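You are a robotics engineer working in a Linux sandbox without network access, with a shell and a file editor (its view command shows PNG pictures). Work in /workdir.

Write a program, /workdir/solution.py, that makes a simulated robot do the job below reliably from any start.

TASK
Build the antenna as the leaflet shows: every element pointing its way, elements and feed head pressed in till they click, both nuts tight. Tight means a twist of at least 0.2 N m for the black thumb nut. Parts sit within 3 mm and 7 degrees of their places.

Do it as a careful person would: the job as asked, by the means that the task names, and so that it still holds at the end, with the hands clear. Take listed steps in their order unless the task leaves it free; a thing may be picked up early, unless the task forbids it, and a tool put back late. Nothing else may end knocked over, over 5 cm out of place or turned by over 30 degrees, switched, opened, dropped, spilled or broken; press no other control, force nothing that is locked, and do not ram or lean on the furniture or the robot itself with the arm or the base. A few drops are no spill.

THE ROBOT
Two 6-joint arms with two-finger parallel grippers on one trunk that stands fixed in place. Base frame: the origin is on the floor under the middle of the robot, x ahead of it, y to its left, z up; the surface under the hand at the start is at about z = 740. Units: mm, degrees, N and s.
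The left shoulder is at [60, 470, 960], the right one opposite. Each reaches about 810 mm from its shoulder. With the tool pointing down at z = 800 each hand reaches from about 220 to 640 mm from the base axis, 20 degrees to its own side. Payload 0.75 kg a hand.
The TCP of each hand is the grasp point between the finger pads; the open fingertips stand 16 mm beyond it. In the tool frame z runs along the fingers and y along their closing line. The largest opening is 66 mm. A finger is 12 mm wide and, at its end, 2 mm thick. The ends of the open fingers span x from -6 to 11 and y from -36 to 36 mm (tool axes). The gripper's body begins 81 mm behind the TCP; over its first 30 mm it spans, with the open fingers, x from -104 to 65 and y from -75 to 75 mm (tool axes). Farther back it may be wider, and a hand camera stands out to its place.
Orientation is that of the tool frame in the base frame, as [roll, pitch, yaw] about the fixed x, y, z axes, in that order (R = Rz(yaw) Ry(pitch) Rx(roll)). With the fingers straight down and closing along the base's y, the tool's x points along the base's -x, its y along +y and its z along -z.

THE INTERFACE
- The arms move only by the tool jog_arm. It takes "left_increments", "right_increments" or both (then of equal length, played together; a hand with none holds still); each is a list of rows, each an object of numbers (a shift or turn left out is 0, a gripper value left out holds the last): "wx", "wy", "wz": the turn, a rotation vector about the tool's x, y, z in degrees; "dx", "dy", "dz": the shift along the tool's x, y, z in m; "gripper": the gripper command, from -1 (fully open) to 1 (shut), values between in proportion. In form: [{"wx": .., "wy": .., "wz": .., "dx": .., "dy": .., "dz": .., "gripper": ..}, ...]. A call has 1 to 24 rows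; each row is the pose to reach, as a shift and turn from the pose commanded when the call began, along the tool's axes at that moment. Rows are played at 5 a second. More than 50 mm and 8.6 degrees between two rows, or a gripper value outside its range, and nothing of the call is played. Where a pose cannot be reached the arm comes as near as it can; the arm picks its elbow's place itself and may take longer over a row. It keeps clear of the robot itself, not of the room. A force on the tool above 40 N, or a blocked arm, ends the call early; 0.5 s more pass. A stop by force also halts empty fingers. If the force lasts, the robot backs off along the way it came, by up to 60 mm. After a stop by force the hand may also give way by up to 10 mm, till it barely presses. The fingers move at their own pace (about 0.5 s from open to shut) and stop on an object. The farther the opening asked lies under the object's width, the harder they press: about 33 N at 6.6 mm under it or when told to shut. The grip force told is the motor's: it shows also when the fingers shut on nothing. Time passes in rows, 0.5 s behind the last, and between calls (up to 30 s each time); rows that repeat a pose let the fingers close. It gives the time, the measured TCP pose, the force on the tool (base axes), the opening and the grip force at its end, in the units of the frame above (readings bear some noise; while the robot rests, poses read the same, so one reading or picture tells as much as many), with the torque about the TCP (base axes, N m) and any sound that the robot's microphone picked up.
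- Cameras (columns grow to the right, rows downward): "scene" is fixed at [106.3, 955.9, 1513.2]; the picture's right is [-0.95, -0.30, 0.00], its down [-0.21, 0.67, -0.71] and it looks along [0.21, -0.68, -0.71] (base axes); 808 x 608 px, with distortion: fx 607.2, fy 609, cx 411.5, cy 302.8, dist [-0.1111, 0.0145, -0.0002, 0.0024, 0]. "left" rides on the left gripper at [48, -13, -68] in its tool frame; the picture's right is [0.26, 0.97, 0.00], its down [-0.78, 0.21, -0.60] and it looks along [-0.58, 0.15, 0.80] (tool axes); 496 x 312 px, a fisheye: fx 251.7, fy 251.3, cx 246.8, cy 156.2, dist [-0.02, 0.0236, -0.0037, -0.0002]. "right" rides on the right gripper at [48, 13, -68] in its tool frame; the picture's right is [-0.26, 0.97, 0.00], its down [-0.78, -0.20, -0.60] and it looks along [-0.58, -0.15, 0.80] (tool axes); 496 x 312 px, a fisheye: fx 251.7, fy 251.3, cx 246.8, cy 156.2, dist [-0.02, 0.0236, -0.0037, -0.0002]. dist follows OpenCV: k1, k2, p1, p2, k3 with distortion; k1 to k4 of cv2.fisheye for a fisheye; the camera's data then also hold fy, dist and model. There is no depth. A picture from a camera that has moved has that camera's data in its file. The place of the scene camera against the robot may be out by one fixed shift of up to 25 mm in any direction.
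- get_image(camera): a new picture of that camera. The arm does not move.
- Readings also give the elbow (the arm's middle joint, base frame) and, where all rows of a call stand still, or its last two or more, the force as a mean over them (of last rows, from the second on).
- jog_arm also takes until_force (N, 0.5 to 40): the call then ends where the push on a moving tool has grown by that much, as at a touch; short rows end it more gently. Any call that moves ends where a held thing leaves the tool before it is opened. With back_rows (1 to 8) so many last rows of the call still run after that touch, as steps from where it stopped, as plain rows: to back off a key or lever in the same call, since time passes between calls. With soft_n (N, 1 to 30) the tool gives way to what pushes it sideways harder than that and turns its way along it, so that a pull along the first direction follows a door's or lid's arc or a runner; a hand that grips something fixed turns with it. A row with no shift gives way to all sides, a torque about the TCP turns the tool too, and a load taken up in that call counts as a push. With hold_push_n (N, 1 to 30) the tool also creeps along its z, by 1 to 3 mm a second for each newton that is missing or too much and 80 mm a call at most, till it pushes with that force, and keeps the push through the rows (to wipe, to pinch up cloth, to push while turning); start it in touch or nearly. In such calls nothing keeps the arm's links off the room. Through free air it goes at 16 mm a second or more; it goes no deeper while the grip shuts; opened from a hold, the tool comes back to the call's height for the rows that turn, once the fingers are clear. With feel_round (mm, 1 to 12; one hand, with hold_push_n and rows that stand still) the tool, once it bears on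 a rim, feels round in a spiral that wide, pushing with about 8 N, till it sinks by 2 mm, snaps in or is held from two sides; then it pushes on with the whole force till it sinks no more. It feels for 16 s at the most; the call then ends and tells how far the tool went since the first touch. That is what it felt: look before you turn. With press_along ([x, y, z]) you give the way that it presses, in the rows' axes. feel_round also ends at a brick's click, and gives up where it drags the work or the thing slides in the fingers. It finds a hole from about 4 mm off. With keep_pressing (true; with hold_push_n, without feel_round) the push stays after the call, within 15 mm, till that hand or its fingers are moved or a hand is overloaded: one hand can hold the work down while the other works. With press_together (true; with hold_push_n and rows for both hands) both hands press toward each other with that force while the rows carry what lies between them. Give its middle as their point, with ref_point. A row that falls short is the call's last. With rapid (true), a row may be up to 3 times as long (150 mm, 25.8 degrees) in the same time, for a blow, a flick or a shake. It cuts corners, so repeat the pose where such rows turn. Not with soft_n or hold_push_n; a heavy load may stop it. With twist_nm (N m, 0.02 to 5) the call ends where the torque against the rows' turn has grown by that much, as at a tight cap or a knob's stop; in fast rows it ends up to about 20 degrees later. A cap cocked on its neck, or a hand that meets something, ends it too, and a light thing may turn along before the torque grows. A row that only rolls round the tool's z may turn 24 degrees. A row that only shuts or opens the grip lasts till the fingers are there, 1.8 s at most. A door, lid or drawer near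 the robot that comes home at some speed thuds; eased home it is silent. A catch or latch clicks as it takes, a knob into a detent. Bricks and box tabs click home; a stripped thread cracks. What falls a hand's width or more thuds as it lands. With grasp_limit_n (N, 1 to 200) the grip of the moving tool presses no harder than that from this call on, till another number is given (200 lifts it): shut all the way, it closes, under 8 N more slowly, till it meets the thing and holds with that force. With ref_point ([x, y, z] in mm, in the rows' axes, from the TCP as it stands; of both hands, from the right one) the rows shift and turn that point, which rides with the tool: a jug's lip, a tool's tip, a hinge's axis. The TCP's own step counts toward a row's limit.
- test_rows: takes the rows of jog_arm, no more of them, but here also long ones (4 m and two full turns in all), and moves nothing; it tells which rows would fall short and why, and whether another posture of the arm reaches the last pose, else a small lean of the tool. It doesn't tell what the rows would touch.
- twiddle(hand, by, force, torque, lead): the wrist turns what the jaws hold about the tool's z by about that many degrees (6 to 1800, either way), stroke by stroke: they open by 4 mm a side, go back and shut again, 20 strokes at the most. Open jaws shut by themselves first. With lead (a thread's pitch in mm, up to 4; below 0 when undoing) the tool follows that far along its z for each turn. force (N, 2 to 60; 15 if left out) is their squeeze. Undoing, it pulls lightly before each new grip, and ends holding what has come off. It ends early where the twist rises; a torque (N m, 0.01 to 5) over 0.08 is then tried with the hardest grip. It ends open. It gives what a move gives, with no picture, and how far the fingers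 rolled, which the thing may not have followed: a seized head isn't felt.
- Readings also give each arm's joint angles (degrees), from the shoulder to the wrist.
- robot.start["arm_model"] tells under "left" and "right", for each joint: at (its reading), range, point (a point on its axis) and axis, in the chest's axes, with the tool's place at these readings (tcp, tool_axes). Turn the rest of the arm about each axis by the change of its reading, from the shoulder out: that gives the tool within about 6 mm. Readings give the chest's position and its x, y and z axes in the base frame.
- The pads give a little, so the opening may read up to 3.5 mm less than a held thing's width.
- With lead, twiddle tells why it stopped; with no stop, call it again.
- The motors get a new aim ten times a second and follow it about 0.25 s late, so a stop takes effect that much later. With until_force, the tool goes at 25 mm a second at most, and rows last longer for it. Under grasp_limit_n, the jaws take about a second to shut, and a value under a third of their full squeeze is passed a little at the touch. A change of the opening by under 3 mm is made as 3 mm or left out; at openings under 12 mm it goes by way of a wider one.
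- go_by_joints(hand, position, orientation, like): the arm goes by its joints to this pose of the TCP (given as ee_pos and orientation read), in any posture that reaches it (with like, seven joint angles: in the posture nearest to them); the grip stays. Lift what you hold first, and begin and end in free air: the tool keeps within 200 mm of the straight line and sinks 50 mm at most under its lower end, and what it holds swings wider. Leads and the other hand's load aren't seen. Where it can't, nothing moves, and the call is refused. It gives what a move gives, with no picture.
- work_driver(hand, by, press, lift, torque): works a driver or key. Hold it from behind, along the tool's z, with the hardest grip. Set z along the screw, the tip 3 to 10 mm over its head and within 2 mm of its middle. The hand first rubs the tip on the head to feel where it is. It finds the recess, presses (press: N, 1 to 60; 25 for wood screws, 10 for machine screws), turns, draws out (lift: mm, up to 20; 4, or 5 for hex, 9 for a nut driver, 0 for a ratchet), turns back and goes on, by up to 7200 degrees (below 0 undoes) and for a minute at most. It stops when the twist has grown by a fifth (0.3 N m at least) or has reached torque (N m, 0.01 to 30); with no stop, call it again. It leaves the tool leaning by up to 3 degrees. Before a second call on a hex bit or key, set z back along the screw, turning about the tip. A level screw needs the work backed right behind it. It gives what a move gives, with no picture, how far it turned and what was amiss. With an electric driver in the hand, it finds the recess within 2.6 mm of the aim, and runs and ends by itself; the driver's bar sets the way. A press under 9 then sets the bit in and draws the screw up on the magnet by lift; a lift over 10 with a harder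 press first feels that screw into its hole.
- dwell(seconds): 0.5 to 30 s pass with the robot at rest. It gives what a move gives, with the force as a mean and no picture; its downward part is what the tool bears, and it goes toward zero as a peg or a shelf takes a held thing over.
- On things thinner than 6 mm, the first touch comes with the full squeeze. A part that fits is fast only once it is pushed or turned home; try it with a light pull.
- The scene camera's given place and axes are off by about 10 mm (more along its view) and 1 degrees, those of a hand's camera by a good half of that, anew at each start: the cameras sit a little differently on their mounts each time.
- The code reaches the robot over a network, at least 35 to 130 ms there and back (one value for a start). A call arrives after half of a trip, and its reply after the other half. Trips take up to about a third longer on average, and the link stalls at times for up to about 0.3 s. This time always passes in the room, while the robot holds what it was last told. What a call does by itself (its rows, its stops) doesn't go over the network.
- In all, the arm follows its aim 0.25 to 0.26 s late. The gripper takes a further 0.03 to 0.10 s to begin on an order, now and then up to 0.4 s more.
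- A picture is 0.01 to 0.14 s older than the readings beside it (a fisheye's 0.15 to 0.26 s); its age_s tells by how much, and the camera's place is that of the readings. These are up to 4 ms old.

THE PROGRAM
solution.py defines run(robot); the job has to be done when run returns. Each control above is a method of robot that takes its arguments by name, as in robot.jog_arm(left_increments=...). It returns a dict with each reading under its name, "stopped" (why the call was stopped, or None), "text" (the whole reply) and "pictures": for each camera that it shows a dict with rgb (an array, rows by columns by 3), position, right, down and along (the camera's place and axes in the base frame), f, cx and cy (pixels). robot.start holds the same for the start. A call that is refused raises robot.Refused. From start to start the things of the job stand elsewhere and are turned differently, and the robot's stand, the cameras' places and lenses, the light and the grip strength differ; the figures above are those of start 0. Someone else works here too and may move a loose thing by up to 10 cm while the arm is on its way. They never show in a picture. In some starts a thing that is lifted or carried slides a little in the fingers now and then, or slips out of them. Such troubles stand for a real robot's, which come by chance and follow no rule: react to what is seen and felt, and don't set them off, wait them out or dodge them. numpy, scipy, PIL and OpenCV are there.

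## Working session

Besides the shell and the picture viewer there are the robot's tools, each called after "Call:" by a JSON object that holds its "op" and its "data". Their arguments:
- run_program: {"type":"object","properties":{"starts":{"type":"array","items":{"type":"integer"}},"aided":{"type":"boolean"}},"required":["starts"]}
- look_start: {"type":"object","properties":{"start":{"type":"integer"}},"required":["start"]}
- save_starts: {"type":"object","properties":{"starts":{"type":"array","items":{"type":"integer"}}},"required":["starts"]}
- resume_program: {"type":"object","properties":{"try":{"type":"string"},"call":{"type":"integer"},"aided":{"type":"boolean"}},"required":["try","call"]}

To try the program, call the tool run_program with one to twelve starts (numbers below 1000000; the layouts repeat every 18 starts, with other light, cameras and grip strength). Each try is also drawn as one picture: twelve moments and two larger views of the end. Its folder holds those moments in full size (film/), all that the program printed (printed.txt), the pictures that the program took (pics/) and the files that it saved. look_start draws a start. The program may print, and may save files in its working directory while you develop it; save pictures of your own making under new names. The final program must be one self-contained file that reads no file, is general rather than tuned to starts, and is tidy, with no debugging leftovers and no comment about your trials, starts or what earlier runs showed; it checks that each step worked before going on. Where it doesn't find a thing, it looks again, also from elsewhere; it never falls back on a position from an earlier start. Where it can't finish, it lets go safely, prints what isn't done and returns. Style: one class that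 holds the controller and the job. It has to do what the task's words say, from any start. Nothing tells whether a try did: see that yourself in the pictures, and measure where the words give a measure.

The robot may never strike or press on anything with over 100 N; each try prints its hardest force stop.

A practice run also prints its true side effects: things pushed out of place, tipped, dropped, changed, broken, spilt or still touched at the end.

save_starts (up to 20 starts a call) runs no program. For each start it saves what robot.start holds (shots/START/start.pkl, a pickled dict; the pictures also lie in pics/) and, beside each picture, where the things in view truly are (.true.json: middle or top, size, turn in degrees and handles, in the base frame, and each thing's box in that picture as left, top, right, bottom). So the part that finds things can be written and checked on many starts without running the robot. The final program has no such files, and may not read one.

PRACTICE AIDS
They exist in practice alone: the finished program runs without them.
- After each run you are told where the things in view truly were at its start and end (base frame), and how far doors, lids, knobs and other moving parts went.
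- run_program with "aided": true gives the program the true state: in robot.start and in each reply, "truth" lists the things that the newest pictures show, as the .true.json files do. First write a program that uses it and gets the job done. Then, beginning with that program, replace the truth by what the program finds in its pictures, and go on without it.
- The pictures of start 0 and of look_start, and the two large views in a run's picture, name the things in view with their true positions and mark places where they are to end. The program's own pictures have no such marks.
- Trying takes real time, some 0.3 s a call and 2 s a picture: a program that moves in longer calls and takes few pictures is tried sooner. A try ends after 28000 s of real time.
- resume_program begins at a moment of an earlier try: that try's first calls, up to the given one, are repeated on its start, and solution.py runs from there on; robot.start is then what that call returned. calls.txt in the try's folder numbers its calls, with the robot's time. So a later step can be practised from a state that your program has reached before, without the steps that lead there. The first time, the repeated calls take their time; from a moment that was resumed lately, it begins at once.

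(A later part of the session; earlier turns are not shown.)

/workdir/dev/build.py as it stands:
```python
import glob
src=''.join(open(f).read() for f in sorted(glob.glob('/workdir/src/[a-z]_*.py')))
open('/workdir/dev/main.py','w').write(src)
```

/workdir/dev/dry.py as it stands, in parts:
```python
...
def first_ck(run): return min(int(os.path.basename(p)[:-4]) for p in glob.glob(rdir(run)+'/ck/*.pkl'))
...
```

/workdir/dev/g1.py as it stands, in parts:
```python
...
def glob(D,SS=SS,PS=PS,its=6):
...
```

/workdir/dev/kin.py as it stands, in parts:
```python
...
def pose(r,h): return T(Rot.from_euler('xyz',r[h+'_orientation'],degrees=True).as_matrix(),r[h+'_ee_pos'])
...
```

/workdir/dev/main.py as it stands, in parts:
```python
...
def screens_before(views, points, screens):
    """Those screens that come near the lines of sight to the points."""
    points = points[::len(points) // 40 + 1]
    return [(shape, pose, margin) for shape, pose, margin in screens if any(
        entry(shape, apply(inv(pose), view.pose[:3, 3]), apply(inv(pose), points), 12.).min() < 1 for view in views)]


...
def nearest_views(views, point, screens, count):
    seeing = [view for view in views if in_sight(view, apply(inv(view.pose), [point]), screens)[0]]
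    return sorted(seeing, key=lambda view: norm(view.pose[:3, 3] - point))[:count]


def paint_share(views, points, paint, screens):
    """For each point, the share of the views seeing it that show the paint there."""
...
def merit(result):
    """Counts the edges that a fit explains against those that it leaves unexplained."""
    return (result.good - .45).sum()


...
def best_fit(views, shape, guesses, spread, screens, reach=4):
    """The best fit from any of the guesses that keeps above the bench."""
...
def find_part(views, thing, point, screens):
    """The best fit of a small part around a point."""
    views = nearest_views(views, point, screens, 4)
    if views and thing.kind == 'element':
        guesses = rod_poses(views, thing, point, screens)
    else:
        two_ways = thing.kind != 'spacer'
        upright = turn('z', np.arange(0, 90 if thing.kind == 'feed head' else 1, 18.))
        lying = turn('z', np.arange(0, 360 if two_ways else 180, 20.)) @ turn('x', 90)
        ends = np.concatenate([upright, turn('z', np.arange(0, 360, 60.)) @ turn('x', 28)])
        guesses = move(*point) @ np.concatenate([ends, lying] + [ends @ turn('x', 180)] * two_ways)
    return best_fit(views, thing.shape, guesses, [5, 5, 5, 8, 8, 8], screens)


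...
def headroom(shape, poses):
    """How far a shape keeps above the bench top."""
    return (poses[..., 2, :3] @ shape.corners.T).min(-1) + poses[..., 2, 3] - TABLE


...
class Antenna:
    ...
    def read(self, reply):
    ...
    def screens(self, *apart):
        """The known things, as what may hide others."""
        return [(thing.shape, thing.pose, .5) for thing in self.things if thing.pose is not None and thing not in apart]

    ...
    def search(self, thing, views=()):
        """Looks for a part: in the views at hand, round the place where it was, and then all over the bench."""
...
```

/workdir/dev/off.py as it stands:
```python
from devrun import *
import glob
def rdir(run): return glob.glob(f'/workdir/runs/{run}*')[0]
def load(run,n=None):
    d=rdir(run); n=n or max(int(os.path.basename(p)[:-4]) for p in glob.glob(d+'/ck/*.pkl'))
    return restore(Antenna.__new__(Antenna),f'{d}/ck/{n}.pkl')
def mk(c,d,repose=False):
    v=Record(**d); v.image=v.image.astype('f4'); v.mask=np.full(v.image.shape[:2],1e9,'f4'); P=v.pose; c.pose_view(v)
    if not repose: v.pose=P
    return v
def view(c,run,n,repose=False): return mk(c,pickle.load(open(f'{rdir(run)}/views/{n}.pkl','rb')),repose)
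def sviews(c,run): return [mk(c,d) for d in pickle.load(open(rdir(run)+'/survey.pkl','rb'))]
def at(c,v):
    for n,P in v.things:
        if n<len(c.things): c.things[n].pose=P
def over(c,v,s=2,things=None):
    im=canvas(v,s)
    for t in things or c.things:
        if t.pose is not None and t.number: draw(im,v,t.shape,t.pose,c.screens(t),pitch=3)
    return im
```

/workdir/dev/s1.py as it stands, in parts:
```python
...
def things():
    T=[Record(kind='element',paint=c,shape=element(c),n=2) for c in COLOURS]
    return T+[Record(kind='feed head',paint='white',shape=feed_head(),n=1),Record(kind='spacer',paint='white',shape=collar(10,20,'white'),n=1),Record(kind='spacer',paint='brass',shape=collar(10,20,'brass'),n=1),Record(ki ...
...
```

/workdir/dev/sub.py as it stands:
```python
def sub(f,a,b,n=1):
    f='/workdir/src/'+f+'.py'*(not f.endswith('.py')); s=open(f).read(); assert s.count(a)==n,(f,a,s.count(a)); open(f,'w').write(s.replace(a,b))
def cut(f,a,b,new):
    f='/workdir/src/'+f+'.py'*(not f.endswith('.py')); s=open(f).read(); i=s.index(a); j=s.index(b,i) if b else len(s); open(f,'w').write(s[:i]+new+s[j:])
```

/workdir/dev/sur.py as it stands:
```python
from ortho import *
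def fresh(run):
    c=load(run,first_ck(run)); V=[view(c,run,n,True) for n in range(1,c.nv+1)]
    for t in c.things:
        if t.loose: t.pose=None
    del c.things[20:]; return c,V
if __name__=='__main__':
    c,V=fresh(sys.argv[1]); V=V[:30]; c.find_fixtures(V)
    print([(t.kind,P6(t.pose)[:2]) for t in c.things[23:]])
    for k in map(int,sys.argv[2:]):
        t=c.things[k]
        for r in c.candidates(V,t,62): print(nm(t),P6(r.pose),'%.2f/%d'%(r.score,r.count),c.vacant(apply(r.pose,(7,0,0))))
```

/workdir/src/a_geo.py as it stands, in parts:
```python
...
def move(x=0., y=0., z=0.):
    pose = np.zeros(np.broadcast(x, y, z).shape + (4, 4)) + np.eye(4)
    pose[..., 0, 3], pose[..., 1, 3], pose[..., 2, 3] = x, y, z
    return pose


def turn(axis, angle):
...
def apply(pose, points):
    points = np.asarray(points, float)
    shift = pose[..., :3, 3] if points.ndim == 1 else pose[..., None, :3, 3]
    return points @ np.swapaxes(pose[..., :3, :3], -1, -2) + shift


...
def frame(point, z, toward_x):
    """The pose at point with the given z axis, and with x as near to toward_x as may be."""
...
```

View /workdir/v/a.png

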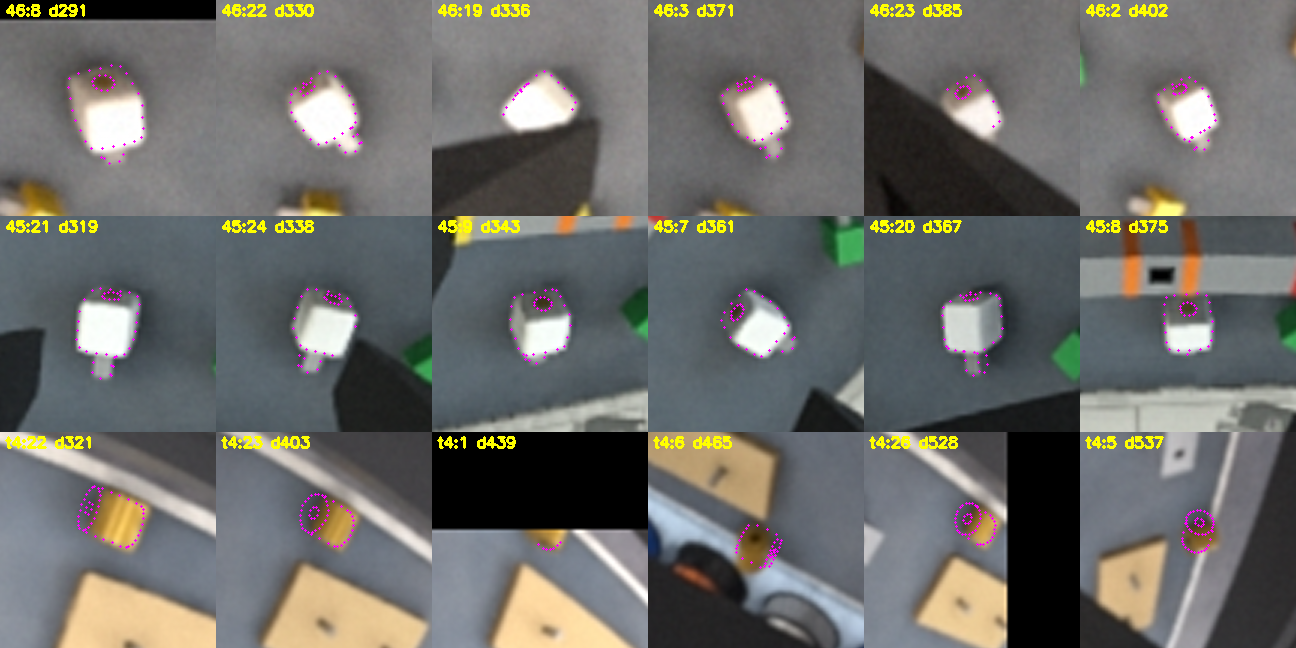

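```bash
cd /workdir/dev; export OMP_NUM_THREADS=1 OPENBLAS_NUM_THREADS=1; cat > ed.py <<'E'
from sub import *
sub('f_find','''        guesses = move(*point) @ np.concatenate([ends, lying] + [ends @ turn('x', 180)] * two_ways)
''','''        guesses = move(*point) @ np.concatenate([ends, lying] + [ends @ turn('x', 180)] * two_ways)
        guesses = move(z=np.clip(-headroom(thing.shape, guesses), 0, 7)) @ guesses
''')
E
python3 ed.py; python3 build.py; cat > fo.py <<'E'
from sur import *
import re
from fh import model,rounded
TR={0:[-.9,-.4],1:[0,-1],2:[-.2,-1],4:[-1,.2],5:[-.1,-1],6:[.9,-.4],7:[-.8,.5],9:[-1,-.1],10:[-.6,-.8],11:[.8,.65],12:[-.3,-1],13:[.1,-1],14:[.3,-1],15:[.3,1],16:[-.15,1],17:[-.9,-.4]}
runs={}
for d in sorted(glob.glob('/workdir/runs/03[2-5]_*/ck')): r=d.split('/')[-2]; runs.setdefault(r.split('start')[1],r)
for k,run in runs.items():
    if int(k)%18 not in TR: continue
    c=load(run,first_ck(run)); t=c.things[19]
    if t.pose is None: continue
    z=np.r_[TR[int(k)%18],0]; P=frame(np.r_[t.pose[:2,3],751],z,(0,0,1)); sets=[nearest_views([view(c,run,n,True) for n in range(1,31)],P[:3,3],c.screens(t),4)]
    N=open(rdir(run)+'/notes.txt').read(); m=re.search(r'(?:route|relocate) white feed head19.*\n  v(\d+) confirm',N)
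    if m: n=int(m[1]); v=view(c,run,n); at(c,v); sets+=[[v],[v,view(c,run,n+1)]]
    out=[]
    for V in sets:
        S=screens_before(V,apply(P,t.shape.cloud),c.screens(t)); R=[best_fit(V,t.shape,(P@A)[None],[3,3,3,5,5,5],S,6) for A in t.alike]
        pb=[paint_share(V,apply(r.pose,t.shape.patches[2][0]),'brass',S+[(t.shape,r.pose,0)]).mean() for r in R]
        M=[merit(r) for r in R]; j=1+np.argmax(M[1:]); out.append('%3.0f %3.0f (%d) b %.1f %.1f'%(M[0],M[j],j,pb[0],pb[j]))
    print('%2d %2s'%(int(k)%18,k),' | '.join(out),flush=True)
E
timeout 570 python3 fo.py | sort -n
```

```text
 0 18  39  24 (3) b 0.0 0.0 |  17   7 (1) b 0.4 0.1 |  39  22 (1) b 0.4 0.1
 1 19  22  12 (5) b 0.1 0.4 |  16   7 (3) b 0.4 0.2 |  23   2 (5) b 0.4 0.4
 2 20  34  23 (2) b 0.0 0.1 |  13   7 (5) b 0.4 0.4 |  36  13 (1) b 0.4 0.1
 2 38  43  29 (1) b 0.0 0.0 |  14   7 (5) b 0.4 0.4 |  36  17 (1) b 0.4 0.1
 4  4  21  17 (2) b 0.0 0.4
 4 22  29  18 (2) b 0.0 0.4 |  16   8 (1) b 0.1 0.1 |  30  18 (5) b 0.0 0.4
 5 23  28  17 (3) b 0.1 0.0 |  14   7 (5) b 0.9 0.4 |  34  18 (3) b 0.9 0.1
 6 42  42  21 (1) b 0.4 0.1 |  21  10 (1) b 0.4 0.1 |  42  18 (1) b 0.4 0.1
 7 43  37  19 (3) b 0.1 0.1
 9  9  41  30 (2) b 0.2 0.4
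 9 45  34  31 (2) b 0.3 0.4 |  18  10 (3) b 0.9 0.1 |  37  16 (5) b 0.9 0.4
10 10  39  22 (5) b 0.3 0.4
11 11  44  16 (5) b 0.1 0.4
11 47  37  19 (5) b 0.1 0.4 |  13   4 (5) b 0.4 0.4 |  22   6 (3) b 0.1 0.2
12 12  22  14 (1) b 0.1 0.2
12 48  11  12 (1) b 0.1 0.4 |  17  10 (3) b 0.1 0.4 |  25  13 (1) b 0.0 0.0
13 13  16   3 (5) b 0.0 0.4
14 14  33  22 (5) b 0.1 0.4
14 50  30   7 (5) b 0.2 0.4 |  13   7 (5) b 0.1 0.4 |  32  19 (5) b 0.3 0.4
15 15   6   5 (3) b 0.1 0.4
15 51  12  10 (3) b 0.0 0.1
16 16  42  16 (2) b 0.1 0.0
16 52  34  12 (5) b 0.1 0.4 |  17   8 (3) b 0.1 0.1 |  38  18 (3) b 0.4 0.1
17 17  16  15 (2) b 0.0 0.0
17 53  19  14 (1) b 0.0 0.4 |  18  12 (1) b 0.1 0.1 |  34  20 (5) b 0.0 0.4
```

```bash
cd /workdir/runs; cat 035_*/notes.txt | grep "^!!" | sed 's/row [0-9]*/row N/; s/at [0-9.]* N/at N/; s/\(red\|orange\|yellow\|green\|blue\|purple\) el/X el/' | cut -c1-110 | sort | uniq -c | sort -rn; grep -n -B3 -A2 "no free way" 035_*/notes.txt | grep -v trace | cut -c1-200 | head -50
```

```text
     20 !! the left arm was stopped: it fell short
     16 !! the right arm was stopped: it fell short
     15 !! the left hand missed the X element
     15 !! the X element has shifted in the left hand
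     12 !! the white spacer is not to be found
     11 !! the white feed head has shifted in the left hand
     11 !! the brass spacer is not to be found
      9 !! the white feed head has shifted in the right hand
      8 !! the left arm was stopped: stopped in row N (left hand): the held thing left the tool; the commanded pose is
      7 !! the left arm finds no free way
      6 !! the right hand missed the white feed head
      6 !! the X element slipped out of the left hand
      6 !! the X element did not go into its hole
      5 !! the white feed head did not go into its hole
      5 !! the left arm was stopped: stopped in row N (left hand): the force on the tool passed its limit at N (the re
      4 !! Not done: white feed head
      3 !! The antenna is built.
      2 !! the right hand missed the X element
      2 !! the right arm was stopped: stopped in row N (right hand): the held thing left the tool; the commanded pose 
      2 !! the X element cannot be brought to its place
      1 !! the white feed head slipped out of the right hand
      1 !! the white feed head slipped out of the left hand
      1 !! the white feed head is not to be found
      1 !! the white feed head did not show in the right hand
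      1 !! the white feed head cannot be brought to its place
      1 !! the right arm was stopped: stopped in row N (right hand): the force on the tool passed its limit at N (the 
      1 !! the lower boom is not to be seen
      1 !! the left camera does not make out the lower boom
      1 !! the brass spacer slipped out of the left hand
      1 !! the black nut has shifted in the left hand
      1 !! the X element slipped out of the right hand
      1 !! the X element has shifted in the right hand
      1 !! the X element did not show in the left hand
      1 !! Not done: white spacer, many upper boom, black nut, black nut, X element, orange element, yellow element, g
      1 !! Not done: brass spacer, white spacer, many upper boom, black nut, black nut, X element, orange element, yel
      1 !! Not done: X element, purple element, brass spacer, white spacer, many upper boom, black nut, black nut, red
      1 !! Not done: X element, orange element, yellow element, green element, blue element, purple element, brass spa
      1 !! Not done: X element, blue element, purple element, brass spacer, white spacer, many upper boom, black nut, 
035_start38/notes.txt-394-!! the left arm was stopped: it fell short
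035_start38/notes.txt-395-!! the left arm was stopped: it fell short
035_start38/notes.txt-396- #1372 route white feed head19 2.4 l w22 p[0.7, 1.5, 5.5] z[-0.0, -0.69, -0.73] y[-1.0, 0.0, -0.0] 
035_start38/notes.txt:397:!! the left arm finds no free way
035_start38/notes.txt-398-   #1373 jog_arm stopped in row 5 (left hand): the held thing left the tool
035_start38/notes.txt-399-!! the left arm was stopped: stopped in row 5 (left hand): the held thing left the tool; the commanded pose is now the measured one
--
035_start38/notes.txt-421-!! the left arm was stopped: it fell short
035_start38/notes.txt-422-!! the left arm was stopped: it fell short
035_start38/notes.txt-423- #1430 route white feed head19 0.7 l w22 p[0.3, 0.5, 0.0] z[0.02, -0.19, -0.98] y[-1.0, 0.0, -0.0] 
035_start38/notes.txt:424:!! the left arm finds no free way
035_start38/notes.txt-425-   #1431 jog_arm heard: pop
035_start38/notes.txt-426-   lift [-15.  22.  59.]
--
035_start42/notes.txt-435-!! the left arm was stopped: it fell short
035_start42/notes.txt-436-!! the left arm was stopped: it fell short
035_start42/notes.txt-437- #1560 route white feed head19 1.0 l w22 p[-1.5, 0.1, -3.7] z[-0.24, -0.0, -0.97] y[-0.0, 1.0, -0.0] 
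035_start42/notes.txt:438:!! the left arm finds no free way
035_start42/notes.txt-439-   #1561 jog_arm heard: pop
035_start42/notes.txt-440-   lift [-1.  5. 59.]
--
035_start43/notes.txt-127- #481 route green element9 1.5 l w18 p[0.0, 0.1, -3.8] z[-0.0, 0.0, -1.0] y[0.0, -1.0, -0.0] 
035_start43/notes.txt-128-  v76 load own [-0.3, -0.0, 0.1, 0.0, -0.0, -0.0] sc 0.04/23 
035_start43/notes.txt-129-  relocate green element9 [360.7, 54.9, 963.7, 30.4, 0.4, 179.7]
035_start43/notes.txt:130:!! the left arm finds no free way
035_start43/notes.txt-131- #492 route green element9 1.5 l w18 p[0.0, 0.1, -3.8] z[-0.0, 0.0, -1.0] y[0.0, -1.0, -0.0] 
035_start43/notes.txt-132-  v79 load own [-0.2, -0.0, 0.0, 0.0, -0.0, -0.0] sc 0.01/23 
--
035_start48/notes.txt-236-  v120 confirm True [-0.7, -0.6, 2.0, -0.0, 5.1, 1.3] head 1.0 flat 0.86/139 free 0.86 last 0.92/69
035_start48/notes.txt-237-  #944 grip left 16.8 moved [0.8, 1.9, 0.7, -0.1, 0.0, 0.0]
035_start48/notes.txt-238- #945 route red element3 1.8 l w18 p[-0.3, -0.0, 0.5] z[0.5, -0.0, -0.87] y[0.0, -1.0, 0.0] 
035_start48/notes.txt:239:!! the left arm finds no free way
035_start48/notes.txt-240-   lift [-2. -1. 71.]
035_start48/notes.txt-241- #946 route red element3 1.8 l w18 p[-0.3, -0.0, 0.5] z[0.5, -0.0, -0.87] y[0.0, -1.0, 0.0] 
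--
035_start51/notes.txt-113-  v67 load own [2.6, 0.0, -0.4, -0.0, 0.0, -0.1] sc 0.10/28 
035_start51/notes.txt-114-  relocate green element9 [358.7, 52.6, 963.2, 30.4, 0.6, 179.8]
035_start51/notes.txt:115:!! the left arm finds no free way
035_start51/notes.txt-116- #438 route green element9 0.6 l w18 p[-0.6, -0.0, -2.2] z[-0.0, -0.0, -1.0] y[-0.0, -1.0, 0.0] 
035_start51/notes.txt-117-  v70 load own [0.0, -0.1, 0.0, -0.0, -0.0, -0.0] sc 0.07/23 
035_start51/notes.txt-118-  relocate green element9 [359.5, 51.1, 956.5, 29.7, 0.6, 179.5]
035_start51/notes.txt:119:!! the left arm finds no free way
035_start51/notes.txt-120- #450 route green element9 0.6 l w18 p[-0.6, -0.0, -2.2] z[-0.0, -0.0, -1.0] y[-0.0, -1.0, 0.0] 
035_start51/notes.txt-121-  v73 load own [-0.1, 0.1, -0.0, 0.0, 0.0, 0.0] sc 0.06/23 
```

```bash
cd /workdir/runs; grep -n -B4 -A3 "cannot be brought" 035_start42/notes.txt | grep -v trace | cut -c1-210 | head -40
```

```text
15-  v36 confirm True [0.1, -0.1, 0.3, 0.0, 0.6, -0.2] head 0.3 flat 0.83/186 free 0.84 last 0.85/105
16-!! the left hand missed the purple element
17-  relocate purple element13 [605.1, 53.5, 750.1, -90.0, 5.0, -113.5]
18-  v37 confirm False [6.9, -0.9, 1.7, -171.8, -0.6, 44.2] head 0.2 flat 0.77/81 free 0.79 last 0.77/81
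19:!! the purple element cannot be brought to its place
20-  relocate purple element13 [603.9, 46.5, 750.4, 90.0, 5.4, -142.5]
21-  v38 confirm False [0.3, -0.1, 0.0, -180.0, 0.4, -0.5] head -0.1 flat 0.84/101 free 0.85 last 0.85/101
22:!! the purple element cannot be brought to its place
23-  relocate orange element4 [391.6, 148.6, 750.5, -90.0, 2.5, 92.3]
24-  v39 confirm True [0.6, 0.2, -0.3, 0.0, 0.2, -0.0] head 0.4 flat 0.92/98 free 0.92 last 0.92/98
25-  v40 confirm True [-0.1, 0.6, 0.0, 0.0, -0.0, -0.4] head 0.4 flat 0.92/197 free 0.92 last 0.93/100
```

```bash
cd /workdir; ls; cat solution.py; ls src; wc -l src/*.py dev/main.py; cat dev/stop.txt; cat dev/t4.py | head -150
```

```text
cache
dev
pics
runs
shots
solution.py
src
start0
v
import sys; sys.path.insert(0,'/workdir/dev')
from t4 import run
a_geo.py
b_shape.py
c_models.py
d_see.py
e_kin.py
f_find.py
g_plan.py
h_ctl.py
i_look.py
j_route.py
k_skill.py
l_job.py
    88 src/a_geo.py
    90 src/b_shape.py
   130 src/c_models.py
   145 src/d_see.py
    95 src/e_kin.py
   238 src/f_find.py
   186 src/g_plan.py
   205 src/h_ctl.py
   369 src/i_look.py
   126 src/j_route.py
   354 src/k_skill.py
   152 src/l_job.py
  2178 dev/main.py
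  4356 total
18
from devrun import *
STOP=int(open('/workdir/dev/stop.txt').read())
def run(robot):
    c,resumed=begin(robot)
    try:
        if STOP==0: c.survey(); return
        c.steps=c.steps[:STOP]
        c.build()
    except Exception: say(traceback.format_exc())
```

```bash
cd /workdir; cat src/h_ctl.py src/i_look.py
```

```text
class Antenna:
    """The controller and the job. A step that goes wrong raises RuntimeError, and the job takes it up again."""

    def __init__(self, robot):
        self.robot = robot
        self.arms = [Record(name=name, side=side, errors=USUAL_ERRORS, sightings=[], lead=np.zeros(6), masks={},
                            gain=None, load=None, parked=False) for name, side in (('left', 1), ('right', -1))]
        self.things, self.tried, self.snapped, self.dice = [], None, False, np.random.default_rng(0)
        self.add('robot', robot_base(), 'black', np.eye(4))
        self.boom = self.add('lower boom', lower_boom(), 'many')
        for colour in COLOURS:
            self.add_parts('element', colour, element(colour), 2)
        self.add_parts('spacer', 'brass', spacer('brass'))
        self.add_parts('spacer', 'white', spacer('white'))
        self.add_parts('upper boom', 'many', upper_boom())
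        self.add_parts('nut', 'black', thumb_nut(), 2)
        self.add_parts('feed head', 'white', feed_head())
        self.steps = self.leaflet_steps()
        self.read(robot.start)
        for arm in self.arms:
            picture = robot.start['pictures'][arm.name]
            arm.mount = inv(arm.tool @ TIP) @ frame(picture['position'], picture['along'], picture['right'])

    def add(self, kind, shape, paint, pose=None, loose=False, **more):
        self.things.append(Record(number=len(self.things), kind=kind, shape=shape, paint=paint, pose=pose, loose=loose, **more))
        return self.things[-1]

    def add_parts(self, kind, paint, shape, count=1):
        same, alike, resting = attitudes(kind, shape)
        for _ in range(count):
            self.add(kind, shape, paint, loose=True, same=same, alike=alike, resting=resting, grasps=make_grasps(kind, shape),
                     last_seen=None, vain_searches=0)

    def other(self, arm):
        return self.arms[arm is self.arms[0]]

    def holder(self, thing):
        return next((arm for arm in self.arms if arm.load is thing), None)

    # ------------------------------------------------------------ moving

    def read(self, reply):
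        self.reply = reply
        self.snapped |= bool(re.search('heard.*(snap|click)', reply['text']))
        for arm in self.arms:
            arm.tool = move(*reply[arm.name + '_ee_pos'])
            arm.tool[:3, :3] = Rotation.from_euler('xyz', reply[arm.name + '_orientation'], degrees=True).as_matrix()
            arm.opening = reply[arm.name + '_gripper_width']
            self.take_readings(arm, solve_joints(arm.side, arm.tool))
        return reply

    @staticmethod
    def take_readings(arm, readings):
        arm.readings = readings
        arm.joints = readings + joint_errors(arm.side, readings, arm.errors)
        arm.pose = links(arm.side, arm.joints)[-1] @ TIP
        if arm.load:
            arm.load.pose = arm.pose @ inv(arm.grasp['pose'])

    def jog(self, arm, steps, opening=None, **options):
        """Plays steps (mm and degrees) from the commanded pose of the tool."""
        rows = [dict(zip(('dx', 'dy', 'dz', 'wx', 'wy', 'wz'), (step * [.001, .001, .001, 1, 1, 1]).tolist()))
                for step in np.asarray(steps, float)]
        if opening is not None:
            rows = [dict(row, gripper=float(np.clip(1 - 2 * opening / OPEN, -1, 1))) for row in rows]
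        try:
            return self.read(self.robot.jog_arm(**{arm.name + '_increments': rows}, **options))
        except self.robot.Refused as refusal:
            raise RuntimeError(f'a move of the {arm.name} arm was refused: {refusal}') from refusal

    def follow(self, arm, path, opening=None, extra=0., **until):
        """Leads the joints through true angles, one set a row, aiming each ahead by as much as friction holds it back.
        until: what is to end the move early. Tells whether that came about."""
        reached, lead, aims = arm.readings, np.clip(arm.lead, -FRICTION, FRICTION), [arm.readings + arm.lead]
        for target in path - joint_errors(arm.side, path, arm.errors):
            moving = abs(target - reached) > .02
            lead, reached = np.where(moving, np.sign(target - reached) * FRICTION, lead), np.where(moving, target, reached)
            aims.append(reached + lead * (1 + extra))
        poses = links(arm.side, aims - SAG)[-1]
        far, turned = gap(poses[:-1], poses[1:])
        counts = np.maximum(far / 44, turned / 7.8).astype(int) + 1
        aims = np.vstack([aims[0], *[np.linspace(a, b, n + 1)[1:] for a, b, n in zip(aims, aims[1:], counts)], aims[-1]])
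        poses = links(arm.side, aims - SAG)[-1]
        for first in range(0, len(poses) - 1, 24):
            last = min(first + 24, len(poses) - 1)
            stopped = self.jog(arm, to_step(inv(poses[first]) @ poses[first + 1:last + 1]), opening, **until)['stopped']
            far, turned = gap(arm.tool, poses[last])
            if stopped or not until and (far > 40 or turned > 9):
                pressing = not stopped and norm(self.reply[arm.name + '_contact_force']) > 18
                arm.lead = aims[last] - arm.readings if pressing else SAG
                if until:
                    return True
                raise RuntimeError(f'the {arm.name} arm was stopped: {stopped or "it fell short"}')
        arm.lead = lead
        return False

    def bear(self, arm, path, forces, **until):
        """Follows a path while the hand bears straight down on something with some forces, one a row."""
        path = path - np.outer(forces, give(arm.side, arm.joints))
        stopped = self.follow(arm, path, **until)
        arm.lead = arm.lead + (path[-1] - arm.joints) * (not stopped)
        return stopped

    def line(self, arm, goal, opening=None, pace=12.):
        """Moves the fingertips straight to a pose, easing in."""
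        far, turned = gap(arm.pose, goal)
        shares = np.linspace(0, 1, int(max(far / pace, turned / 4) + 2.5))[1:]
        path = solve_joints(arm.side, between(arm.pose, goal, np.sin(shares * np.pi / 2)) @ inv(TIP))
        if leeway(path).min() < -4:
            raise RuntimeError(f'the {arm.name} arm cannot reach that far')
        self.follow(arm, path, opening)

    def settle(self, arm, goal, tolerances, point=(0, 0, 0)):
        """Nudges the joints until a point that rides with the hand is where it is when the hand is at the goal.
        tolerances: along and about the room's axes. Joints that need not turn back for it do most of the work.
        Where the hand meets something, it gives up and takes back the nudges that went into pressing."""
        stuck, owed, best, idle = np.zeros(6), np.zeros(6), np.inf, 0
        for _ in range(14):
            poses = links(arm.side, arm.joints + np.r_[np.zeros((1, 6)), np.eye(6) / 10])[-1] @ TIP
            errors = np.c_[apply(poses, point) - apply(goal, point), to_step(poses @ inv(goal))[:, 3:]] / tolerances
            if abs(errors[0]).max() < 1:
                return True
            idle = idle + 1 if abs(norm(errors[0]) - best) < .15 * best else 0
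            best = best if idle else norm(errors[0])
            if idle > 2:
                break
            slopes, effort = (errors[1:] - errors[0]).T * 10, np.full(6, .5)
            for _ in range(2):
                change = -np.linalg.solve(slopes.T @ slopes + np.diag(effort), slopes.T @ errors[0])
                effort = np.where(change * arm.lead < 0, 40 * FRICTION, .5)
            change = np.where(abs(change) * norm(slopes, axis=0) > .25, .85 * change, 0)
            before, extra = arm.joints, np.where(change * arm.lead < 0, -CAUTION, .3 * (stuck * change > 0))
            self.follow(arm, (arm.joints + change)[None], extra=extra)
            stuck = np.where((arm.joints - before) * change < .25 * change ** 2, change, 0)
            owed = np.where((stuck != 0) | (change == 0), owed + stuck + extra * arm.lead, 0)
        arm.lead = arm.lead + owed
        self.follow(arm, arm.joints[None])
        return False

    def sweep(self, arm, stations, opening=None, pace=32.):
        """Moves by the joints through stations of true angles."""
        path = joint_path(arm.side, [arm.joints, *stations], pace)
        self.follow(arm, np.vstack([path[1:-1], path[-1] + (path[-2] - path[-1]) * np.array([[.45], [.15], [0]])]), opening)


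    def surroundings(self, arm, *apart, hands=True):
        """Points on all that an arm has to keep clear of."""
        other = self.other(arm)
        bodies = [(thing.shape, thing.pose) for thing in self.things
                  if thing.pose is not None and thing is not arm.load and thing not in apart]
        bodies += [(hand_shape(other.side, round(other.opening)), other.pose)] * hands
        return np.vstack([apply(pose, shape.cloud) for shape, pose in bodies])

    @staticmethod
    def room(arm, pose, points, opening=None):
        """How far a hand at a pose, and what it holds, keep from the points and from the bench."""
        bodies = [(hand_shape(arm.side, round(opening or arm.opening)), pose)]
        if arm.load:
            bodies.append((arm.load.shape, pose @ inv(arm.grasp['pose'])))
        return min(min(clearance(shape, place, points), headroom(shape, place)) for shape, place in bodies)

    def travel(self, arm, goal, opening=None):
        """Moves by the joints to a pose, round whatever is in the way."""
        def joints_at(pose):
            return np.clip(solve_joints(arm.side, pose @ inv(TIP)), LOWEST + 1, HIGHEST - 1)

        def trouble(index):
            poses = links(arm.side, joint_path(arm.side, [arm.joints, *ways[index]], 10))[-1] @ TIP
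            steps = np.arange(len(poses))
            needed = np.minimum(15, np.minimum(ends[0] - 2 + 2 * steps, ends[1] - 2 + 2 * steps[::-1]))
            margin = body_room(arm.side, poses, widest)
            cost = 2 * max(0, min(22, margin[0], margin[-1]) - margin.min())
            for step in np.argsort(poses[:, 2, 3]):
                room = self.room(arm, poses[step], points, widest)
                cost += max(0, needed[step] - room) ** 2 / 5
                if cost > 60 or room < min(3, needed[step]):
                    return np.inf
            return cost

        def exits(pose):
            poses = [move(z=height) @ pose for height in (0, 40, 100, 170)]
            return [joints_at(pose) for pose in poses + [pose @ move(z=-back) for back in (60, 130) if lean(pose) > 15]]

        points, widest, end = self.surroundings(arm), max(arm.opening, opening or 0), joints_at(goal)
        ends = [self.room(arm, pose, points, widest) for pose in (arm.pose, goal)]
        ways = [[end]]
        for first, last in itertools.product(exits(arm.pose), exits(goal)):
            middle = links(arm.side, (first + last) / 2)[-1] @ TIP
            ways.append([first, last, end])
            ways += [[first, joints_at(placed(middle, (x, middle[1, 3], z))), last, end] for x, z in ((380, 950), (420, 1030))]
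        lengths = np.array([norm(np.diff([arm.joints, *way], axis=0), axis=1).sum() / 25 for way in ways])
        index = cheapest(lengths, trouble)[1]
        if index is None:
            raise RuntimeError(f'the {arm.name} arm finds no free way')
        arm.parked = False
        self.sweep(arm, ways[index], opening)

    def park(self, arm):
        if not arm.parked:
            self.travel(arm, move(280, 540 * arm.side, 1000) @ DOWN)
            arm.parked = True

    def set_fingers(self, arm, opening):
        self.jog(arm, np.zeros((3, 6)), opening)

    # ------------------------------------------------------------ looking

    def screens(self, *apart):
        """The known things, as what may hide others."""
        return [(thing.shape, thing.pose, .5) for thing in self.things if thing.pose is not None and thing not in apart]

    def pose_view(self, view):
        """Gives a view its camera's place and its finger mask, by the present calibration."""
        arm = self.arms[view.side < 0]
        view.pose = grip_pose(arm.side, view.readings, arm.errors) @ to_pose(arm.errors[9:]) @ arm.mount
        if arm.gain is not None:
            if view.opening not in arm.masks:
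                arm.masks[view.opening] = finger_mask(view, arm.mount, view.opening)
            view.gain, view.mask = arm.gain, arm.masks[view.opening]
        return view

    def look(self, arm):
        self.read(self.robot.dwell(seconds=.5))
        view = make_view(self.robot.get_image(camera=arm.name)['pictures'][arm.name])
        view.side, view.readings, view.opening = arm.side, arm.readings, round(arm.opening)
        return self.pose_view(view)

    def vantage(self, arm, target, reach, like, *apart):
        """A pose of the hand, turned much as like is, from which its camera sees a point at that reach; and its cost."""
        yaw, pitch, roll, stretch = (axis.ravel() for axis in np.meshgrid(
            (0, -20, 20, -45, 45, -90, 90, -135, 135, 180), (0, -15, 15, -30, 30), (0, -15, 15, -30, 30), (1, 1.25, 1.6)))
        aims = apply(arm.mount, np.outer(reach * stretch, unit(np.array([0, -.3, 1]))))
        poses = move(*target) @ turn('y', pitch) @ turn('x', roll) @ turn('z', yaw) @ placed(like, 0) @ move(*-aims.T)
        costs = abs(yaw) / 40 + np.hypot(pitch, roll) / 15 + 8 * (stretch - 1) + strain(arm.side, poses)
        points = self.surroundings(arm, hands=False)
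        screens = [(shape, inv(pose)) for shape, pose, _ in self.screens(arm.load, *apart)]

        def trouble(index):
            eye = apply(poses[index], arm.mount[:3, 3])
            hidden = any(entry(shape, apply(local, eye), apply(local, [target]))[0] < .93 for shape, local in screens)
            return crowding(self.room(arm, poses[index], points), 14, 16) + 3 * hidden
        cost, index = cheapest(costs, trouble, 150)
        return cost, None if index is None else poses[index]

    def look_at(self, arms, target, reach, like, *apart):
        """A view of a point by whichever of the arms has the best one, in a list that is empty if none has any."""
        options = [(*self.vantage(arm, target, reach, like, *apart), arm) for arm in arms]
        _, pose, arm = min(options, key=lambda option: option[0] + 3 * (option[2].load is not None) + option[2].parked)
        if pose is None:
            return []
        self.park(self.other(arm))
        self.travel(arm, pose, None if arm.load else OPEN)
        return [self.look(arm)]

    def sight_boom(self, view):
        """Finds the lower boom in a view and takes that into the calibration."""
        arm, boom = self.arms[view.side < 0], self.boom
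        reach = 40 if not arm.sightings else 24 if len(arm.sightings) < 4 else 12
        swing = slide(self.pose_view(view), boom.shape, boom.pose, reach)[1]
        result = fit([view], boom.shape, view.pose @ swing @ inv(view.pose) @ boom.pose, [10, 10, 10, 3, 3, 3],
                     reaches=(7, 5, 3, 2, 1.5))
        if result.score > .45 and result.count > 110:
            root = np.linalg.cholesky(result.knowledge + 1e-6 * np.eye(6)).T
            arm.sightings.append((view.readings, inv(view.pose) @ result.pose, root))
< truncated lines 266-337 >
...TABLE + height, screens) for height in (8, 20)}
        for kind, (shape, paint, height, count) in fixtures().items():
            guesses = outline_poses(plans[8 if height < 10 else 20], shape, np.arange(-45, 45, 2.), count + 5)
            if kind == 'rest' and upper.pose is not None:
                guesses += [frame(apply(upper.pose, upper.shape.middle + [0, y, 0]), (0, 0, 1), np.cross(upper.pose[:3, 1], (0, 0, 1)))
                            for y in range(-60, 61, 8)]
            finds, top = [], shape.cloud[shape.cloud[:, 2] > -.1]
            for guess in guesses:
                near = nearest_views(views, guess[:3, 3], [], 5)
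                result = fit(near, shape, placed(guess, (*guess[:2, 3], TABLE + height)), [4, 4, 1, .3, .3, 3], screens)
                shares = paint_share(near, apply(result.pose, top), paint, screens)
                finds += [result] * int(result.score > .3 and (shares > .6).sum() > (shares < .2).sum())
            taken = []
            for result in sorted(finds, key=merit, reverse=True):
                if len(taken) < count and self.vacant(apply(result.pose, top[::20]), taken).all():
                    taken.append(self.add(kind, shape, paint, result.pose))

    def vacant(self, points, others=None):
        """Which points lie over the bench, before the leaflet and outside some things (all known ones unless told)."""
        flat = points.reshape(-1, 3)
        local = apply(inv(self.boom.pose), flat)[:, :2]
        free = ((local > np.array(BENCH)[:, 0]) & (local < np.array(BENCH)[:, 1])).all(1)
        for thing in self.things:
            if thing.kind == 'leaflet':
                local = apply(inv(thing.pose), flat)
                free &= (local[:, 0] < 0) | (abs(local[:, 1]) > 220)
            elif thing.pose is not None and free.any() and (others is None or thing in others):
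                free[free] = distance(thing.shape, apply(inv(thing.pose), flat[free])) > 3
        return free.reshape(points.shape[:-1])

    def candidates(self, views, thing, highest):
        """Fits of a part at all the places in the views where it might be."""
        def masks(*paints):
            return [(other.shape, other.pose, 1.5) for other in self.things
                    if other.pose is not None and (other.paint in paints or other.kind == 'element')]
        screens = self.screens()
        if thing.kind == 'upper boom':
            pose = band_pose(views, TABLE + 25, lambda poses: self.vacant(apply(poses, thing.shape.middle + [0, 0, 8])),
                             masks('many'))[0]
            near = nearest_views(views, apply(pose, thing.shape.middle), [], 6)
            return [best_fit(near, thing.shape, pose @ thing.alike, [6, 6, 6, 3, 8, 3], screens, 6)]
        points = meeting_points(views, thing.paint, masks('many', thing.paint), self.vacant, highest)
        if thing.paint == 'white':
            points += meeting_points(views, 'bright white', masks('many'), self.vacant, highest)
            points += [apply(other.pose, (0, 0, 11)) for other in self.things if other.kind == 'holder']
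        if thing.last_seen is not None:
            points += [self.target(step)[:3, 3] for step in self.steps if step.begun and not step.done and step.kind == thing.kind]
        return [find_part(views, thing, point, screens) for index, point in enumerate(points)
                if all(norm(point - earlier) > 4 for earlier in points[:index])]

    def missing(self):
        return [thing for thing in self.things if thing.pose is None]

    def detect(self, views, sizes=(True, False), highest=62):
        """Looks in the views for the parts whose places are not known. The large one and the best fits are dealt out first."""
        for large in sizes:
            sorts = {(thing.kind, thing.paint): thing for thing in self.missing() if (thing.kind == 'upper boom') == large}
            finds = [(result, sort) for sort, thing in sorts.items() for result in self.candidates(views, thing, highest)]
            for result, sort in sorted(finds, key=lambda find: -find[0].score * find[0].count / (find[0].count + 10)):
                thing = next((thing for thing in self.missing() if (thing.kind, thing.paint) == sort), None)
                if thing and result.score > .42 and result.count > 20 and self.vacant(apply(result.pose, (7, 0, 0))):
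                    near = nearest_views(views, apply(result.pose, thing.shape.middle), [], 5)
                    screens = screens_before(near, apply(result.pose, thing.shape.cloud), self.screens())
                    thing.pose = self.resting_fit(near, thing, result.pose, screens).pose

    def bedded(self, thing, pose, near=6):
        """A part's pose, set down onto what the part lies on if that is near."""
        points = apply(pose, thing.shape.cloud)
        drop = points[:, 2].min() - TABLE
        if thing.kind == 'upper boom' and drop > 4:     # its rest hardly shows under it
            drop -= 8
        for other in self.things:
            if other.kind in ('tray', 'rest', 'rack', 'holder', 'base plate'):
                top = headroom(other.shape, other.pose) + TABLE + np.ptp(other.shape.corners[:, 2])
                over = distance(other.shape, apply(inv(other.pose), points * [1, 1, 0] + [0, 0, top - 2])) < -1
                drop = (points[over, 2] - top).min(initial=drop)
        return move(z=-drop) @ pose if abs(drop) < near else pose

    def resting_fit(self, views, thing, rough, screens):
        """Refines a pose of a part that lies on something: flat on a face, unless the views clearly say otherwise."""
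        size, middle = np.ptp(thing.shape.corners, axis=0), apply(rough, thing.shape.middle)
        along = rough[:3, size.argmax()] * (size.max() > 50)
        faces = np.vstack([rough[:3, :3].T, -rough[:3, :3].T])
        swing = np.cross(faces[faces[:, 2].argmax()], unit([0, 0, 1] - along * along[2]))
        flat = placed(to_pose(np.r_[0, 0, 0, unit(swing) * np.degrees(np.arcsin(norm(swing)))]), middle) @ move(*-middle) @ rough
        about = frame(middle, (0, 0, 1), along + [1e-3, 0, 0])
        flat, free = (fit(views, thing.shape, self.bedded(thing, pose), [4, 4, 1, *tilts, 6], screens, (4, 2, 1.5), pose, about)
                      for pose, tilts in ((flat, (.3, 3 if along.any() else .3)), (rough, (4, 4))))
        return clearly_best(flat, free)

    def survey(self):
        views, more = self.calibrate_arms(), list(self.stations())
        for view in more:
            self.sight_boom(view)
        views = [self.pose_view(view) for view in views + more]
        self.read(self.reply)
        if all(thing.kind != 'leaflet' for thing in self.things):
            self.find_fixtures(views)
        self.detect(views)
        for yaw in (70, -70):
            if self.missing():
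                views += self.stations(yaw)
                self.detect(views)

    @staticmethod
    def lose(thing):
        if thing.pose is not None:
            thing.last_seen, thing.pose = apply(thing.pose, thing.shape.middle), None

    def revise(self, views):
        """Forgets the places of those loose parts that the views speak against."""
        for thing in self.things:
            if thing.loose and thing.pose is not None and not self.holder(thing):
                screens = self.screens(thing)
                near = nearest_views(views, apply(thing.pose, thing.shape.middle), screens, 3)
                result = fit(near, thing.shape, thing.pose, [2] * 6, screens, (4, 2, 1.5))
                if result.count > 40 and result.score < .3:
                    self.lose(thing)

    def search(self, thing, views=()):
        """Looks for a part: in the views at hand, round the place where it was, and then all over the bench."""
        def more_views():
            for yaw, pitch, roll in ((0, 0, 0), (20, -20, 20), (-60, 10, -20), (170, 15, 10)) * (thing.last_seen is not None):
                like = turn('y', pitch) @ turn('x', roll) @ turn('z', yaw) @ DOWN
                yield self.look_at(self.arms, np.r_[thing.last_seen[:2], TABLE + 20], 300, like)
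            for yaw in (0, 70, -70):
                yield list(self.stations(yaw + 30 * thing.vain_searches))
                for other in self.things:
                    if other.loose and other.paint == thing.paint and not self.holder(other):
                        self.lose(other)
        if thing.vain_searches < 2:
            views = list(views)
            for fresh in more_views():
                views += fresh
                if len(views) > 1:
                    self.revise(views)
                    self.detect(views, highest=140)
                if thing.pose is not None:
                    return
        thing.vain_searches += 1
        raise RuntimeError(f'the {thing.paint} {thing.kind} is not to be found')

    def confirm(self, thing, views):
        """Refines the pose of a part on the bench. Tells whether it lies as was thought; if not, it is sought."""
        before = thing.pose
        screens = screens_before(views, apply(before, thing.shape.cloud), self.screens(thing))
        rough = best_fit(views, thing.shape, before @ thing.alike, [3, 3, 3, 5, 5, 5], screens, 6)
        if rough.score < .65 and thing.kind != 'upper boom':
            rough = clearly_best(rough, find_part(views, thing, before[:3, 3], self.screens(thing)))
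        result = self.resting_fit(views, thing, rough.pose, screens)
        latest = fit(views[-1:], thing.shape, result.pose, [.5] * 6, screens, (1.5,))
        if result.score < .38 or (latest.count > 15 and latest.score < .25):
            self.lose(thing)
            self.search(thing, views[-1:])
            return False
        thing.pose = result.pose
        far, turned = gap(before, thing.pose)
        return far < 5 and turned < 12

    def load_screens(self, arm, view):
        return self.screens(arm.load) + [(hand_shape(arm.side, round(arm.opening)), arm.pose, .5)] * (view.side != arm.side)

    def fit_load(self, arm, views, guesses):
        """The best fit, from some guesses, of the part in a hand, as either camera shows it."""
        shape, own = arm.load.shape, views[0].side == arm.side
        spread = [2, .5, 1.2, 1, 3, 1] if own else [2, 2, 2, 5, 4, 1]
        if own and arm.load.kind == 'element':  # seen from within its plane, the bare rod misleads as to its slope
            shape, spread[4] = Record(**{**vars(shape), 'edges': shape.edges[shape.edges[:, 19] != 2]}), .7
        screens = screens_before(views, apply(guesses, shape.cloud[::9]).reshape(-1, 3), self.load_screens(arm, views[0]))
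        return max((fit(views, shape, guess, spread, screens, (8, 5, 3, 2, 1.5), about=arm.pose) for guess in guesses), key=merit)

    @staticmethod
    def seat_load(arm, pose):
        """Takes note of how a part sits in a hand, and of whether that grasp will still do to mount it."""
        thing = arm.load
        thing.pose, arm.grasp['pose'] = pose, inv(pose) @ arm.pose
        far, turned = gap(thing.grasps['pose'][thing.grasps['firm']], arm.grasp['pose'])
        arm.grasp['firm'] = arm.misses < 2 and ((far < 5.5) & (turned < 14)).any()

    def measure_load(self, arm, view):
        """Finds how a part sits in a hand. Tells whether it sits as was thought; if not, it is examined.
        Each examination lowers what is asked of the view."""
        thing, own = arm.load, view.side == arm.side
        swing = slide(view, thing.shape, thing.pose, 14, self.load_screens(arm, view))[1]
        slid = placed(thing.pose, apply(view.pose @ swing @ inv(view.pose), thing.pose[:3, 3]))
        result = clearly_best(*(self.fit_load(arm, [view], pose[None]) for pose in (thing.pose, slid)))
        astray = max(np.divide(gap(thing.pose, result.pose), (3, 5) if own else (8, 12))) / (1 + .6 * arm.examined)
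        agreed = astray < 1 and result.score > (.33 if arm.examined else .35 + .2 * astray)
        if agreed:
            self.seat_load(arm, result.pose)
        elif arm.examined < 2:
            self.examine(arm)
            return False
        return True

    def examine(self, arm):
        """Shows a held part to the other hand's camera, which looks at it from two sides: it may have slid or swung
        between the pads. If it is not made out, it is laid down to be sought."""
        thing, other, views = arm.load, self.other(arm), []
        self.park(other)
        self.travel(arm, move(360, 50 * arm.side, TABLE + 215) @ turn('x', -30 * arm.side) @ DOWN)
        self.check_load(arm)
        for yaw in (20, -20):
            slant = turn('z', yaw * arm.side) @ turn('x', 50 * arm.side) @ DOWN
            self.travel(other, placed(slant, arm.pose[:3, 3]) @ move(*-apply(other.mount, (0, -50, 190))), OPEN)
            views.append(self.look(other))
        self.park(other)
        self.check_load(arm)
        result = self.find_load(arm, views)
        if result.score < .42 or result.count < 30:
            self.empty_hands()
            self.lose(thing)
            raise RuntimeError(f'the {thing.paint} {thing.kind} did not show in the {arm.name} hand')
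        aside = arm.pose[:3, 1] @ (result.pose - thing.pose)[:3, 3]     # ill seen from here, and fixed by the pads
        self.seat_load(arm, move(*-arm.pose[:3, 1] * aside * (abs(aside) < 4)) @ result.pose)
        arm.examined += 1

    def find_load(self, arm, views):
        """The best fit of a held part in the other hand's views, which are first set right by the fingers that hold it."""
        thing, fingers = arm.load, make_shape([(finger_solid(side, arm.opening, (0, 53)), 'black') for side in (1, -1)])
        seen = fit(views, fingers, arm.pose, [3, 3, 3, .3, .3, .3], [(thing.shape, thing.pose, .5)], (10, 6, 3, 2, 1.5)).pose
        for view in views:
            view.pose = arm.pose @ inv(seen) @ view.pose
        result, screens = self.fit_load(arm, views, thing.pose @ thing.alike), self.load_screens(arm, views[0])
        if result.score < .7:
            poses = slipped_poses(views, thing, arm.pose @ move(z=-4), screens)
            result = clearly_best(result, self.fit_load(arm, views, (poses[:, None] @ thing.alike).reshape(-1, 4, 4)))
        if result.score < .55 and thing.kind != 'upper boom':
            result = clearly_best(result, find_part(views, thing, result.pose[:3, 3], screens))
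        poses = result.pose @ inv(thing.alike)
        unrolled = self.fit_load(arm, views, poses[gap(poses, thing.pose)[1].argmin(), None])
        return unrolled if thing.kind == 'upper boom' else clearly_best(unrolled, result)

    def site(self, view, step):
        """Where a step's place on the antenna appears to lie in a view."""
        base, goal = step.base, step.base.pose @ step.place
        result = fit([view], base.shape, base.pose, [2, 2, 1, .5, .5, .6], self.screens(base), (6, 4, 2, 1.5), about=goal)
        return result.pose @ step.place if result.score > .35 else goal
```

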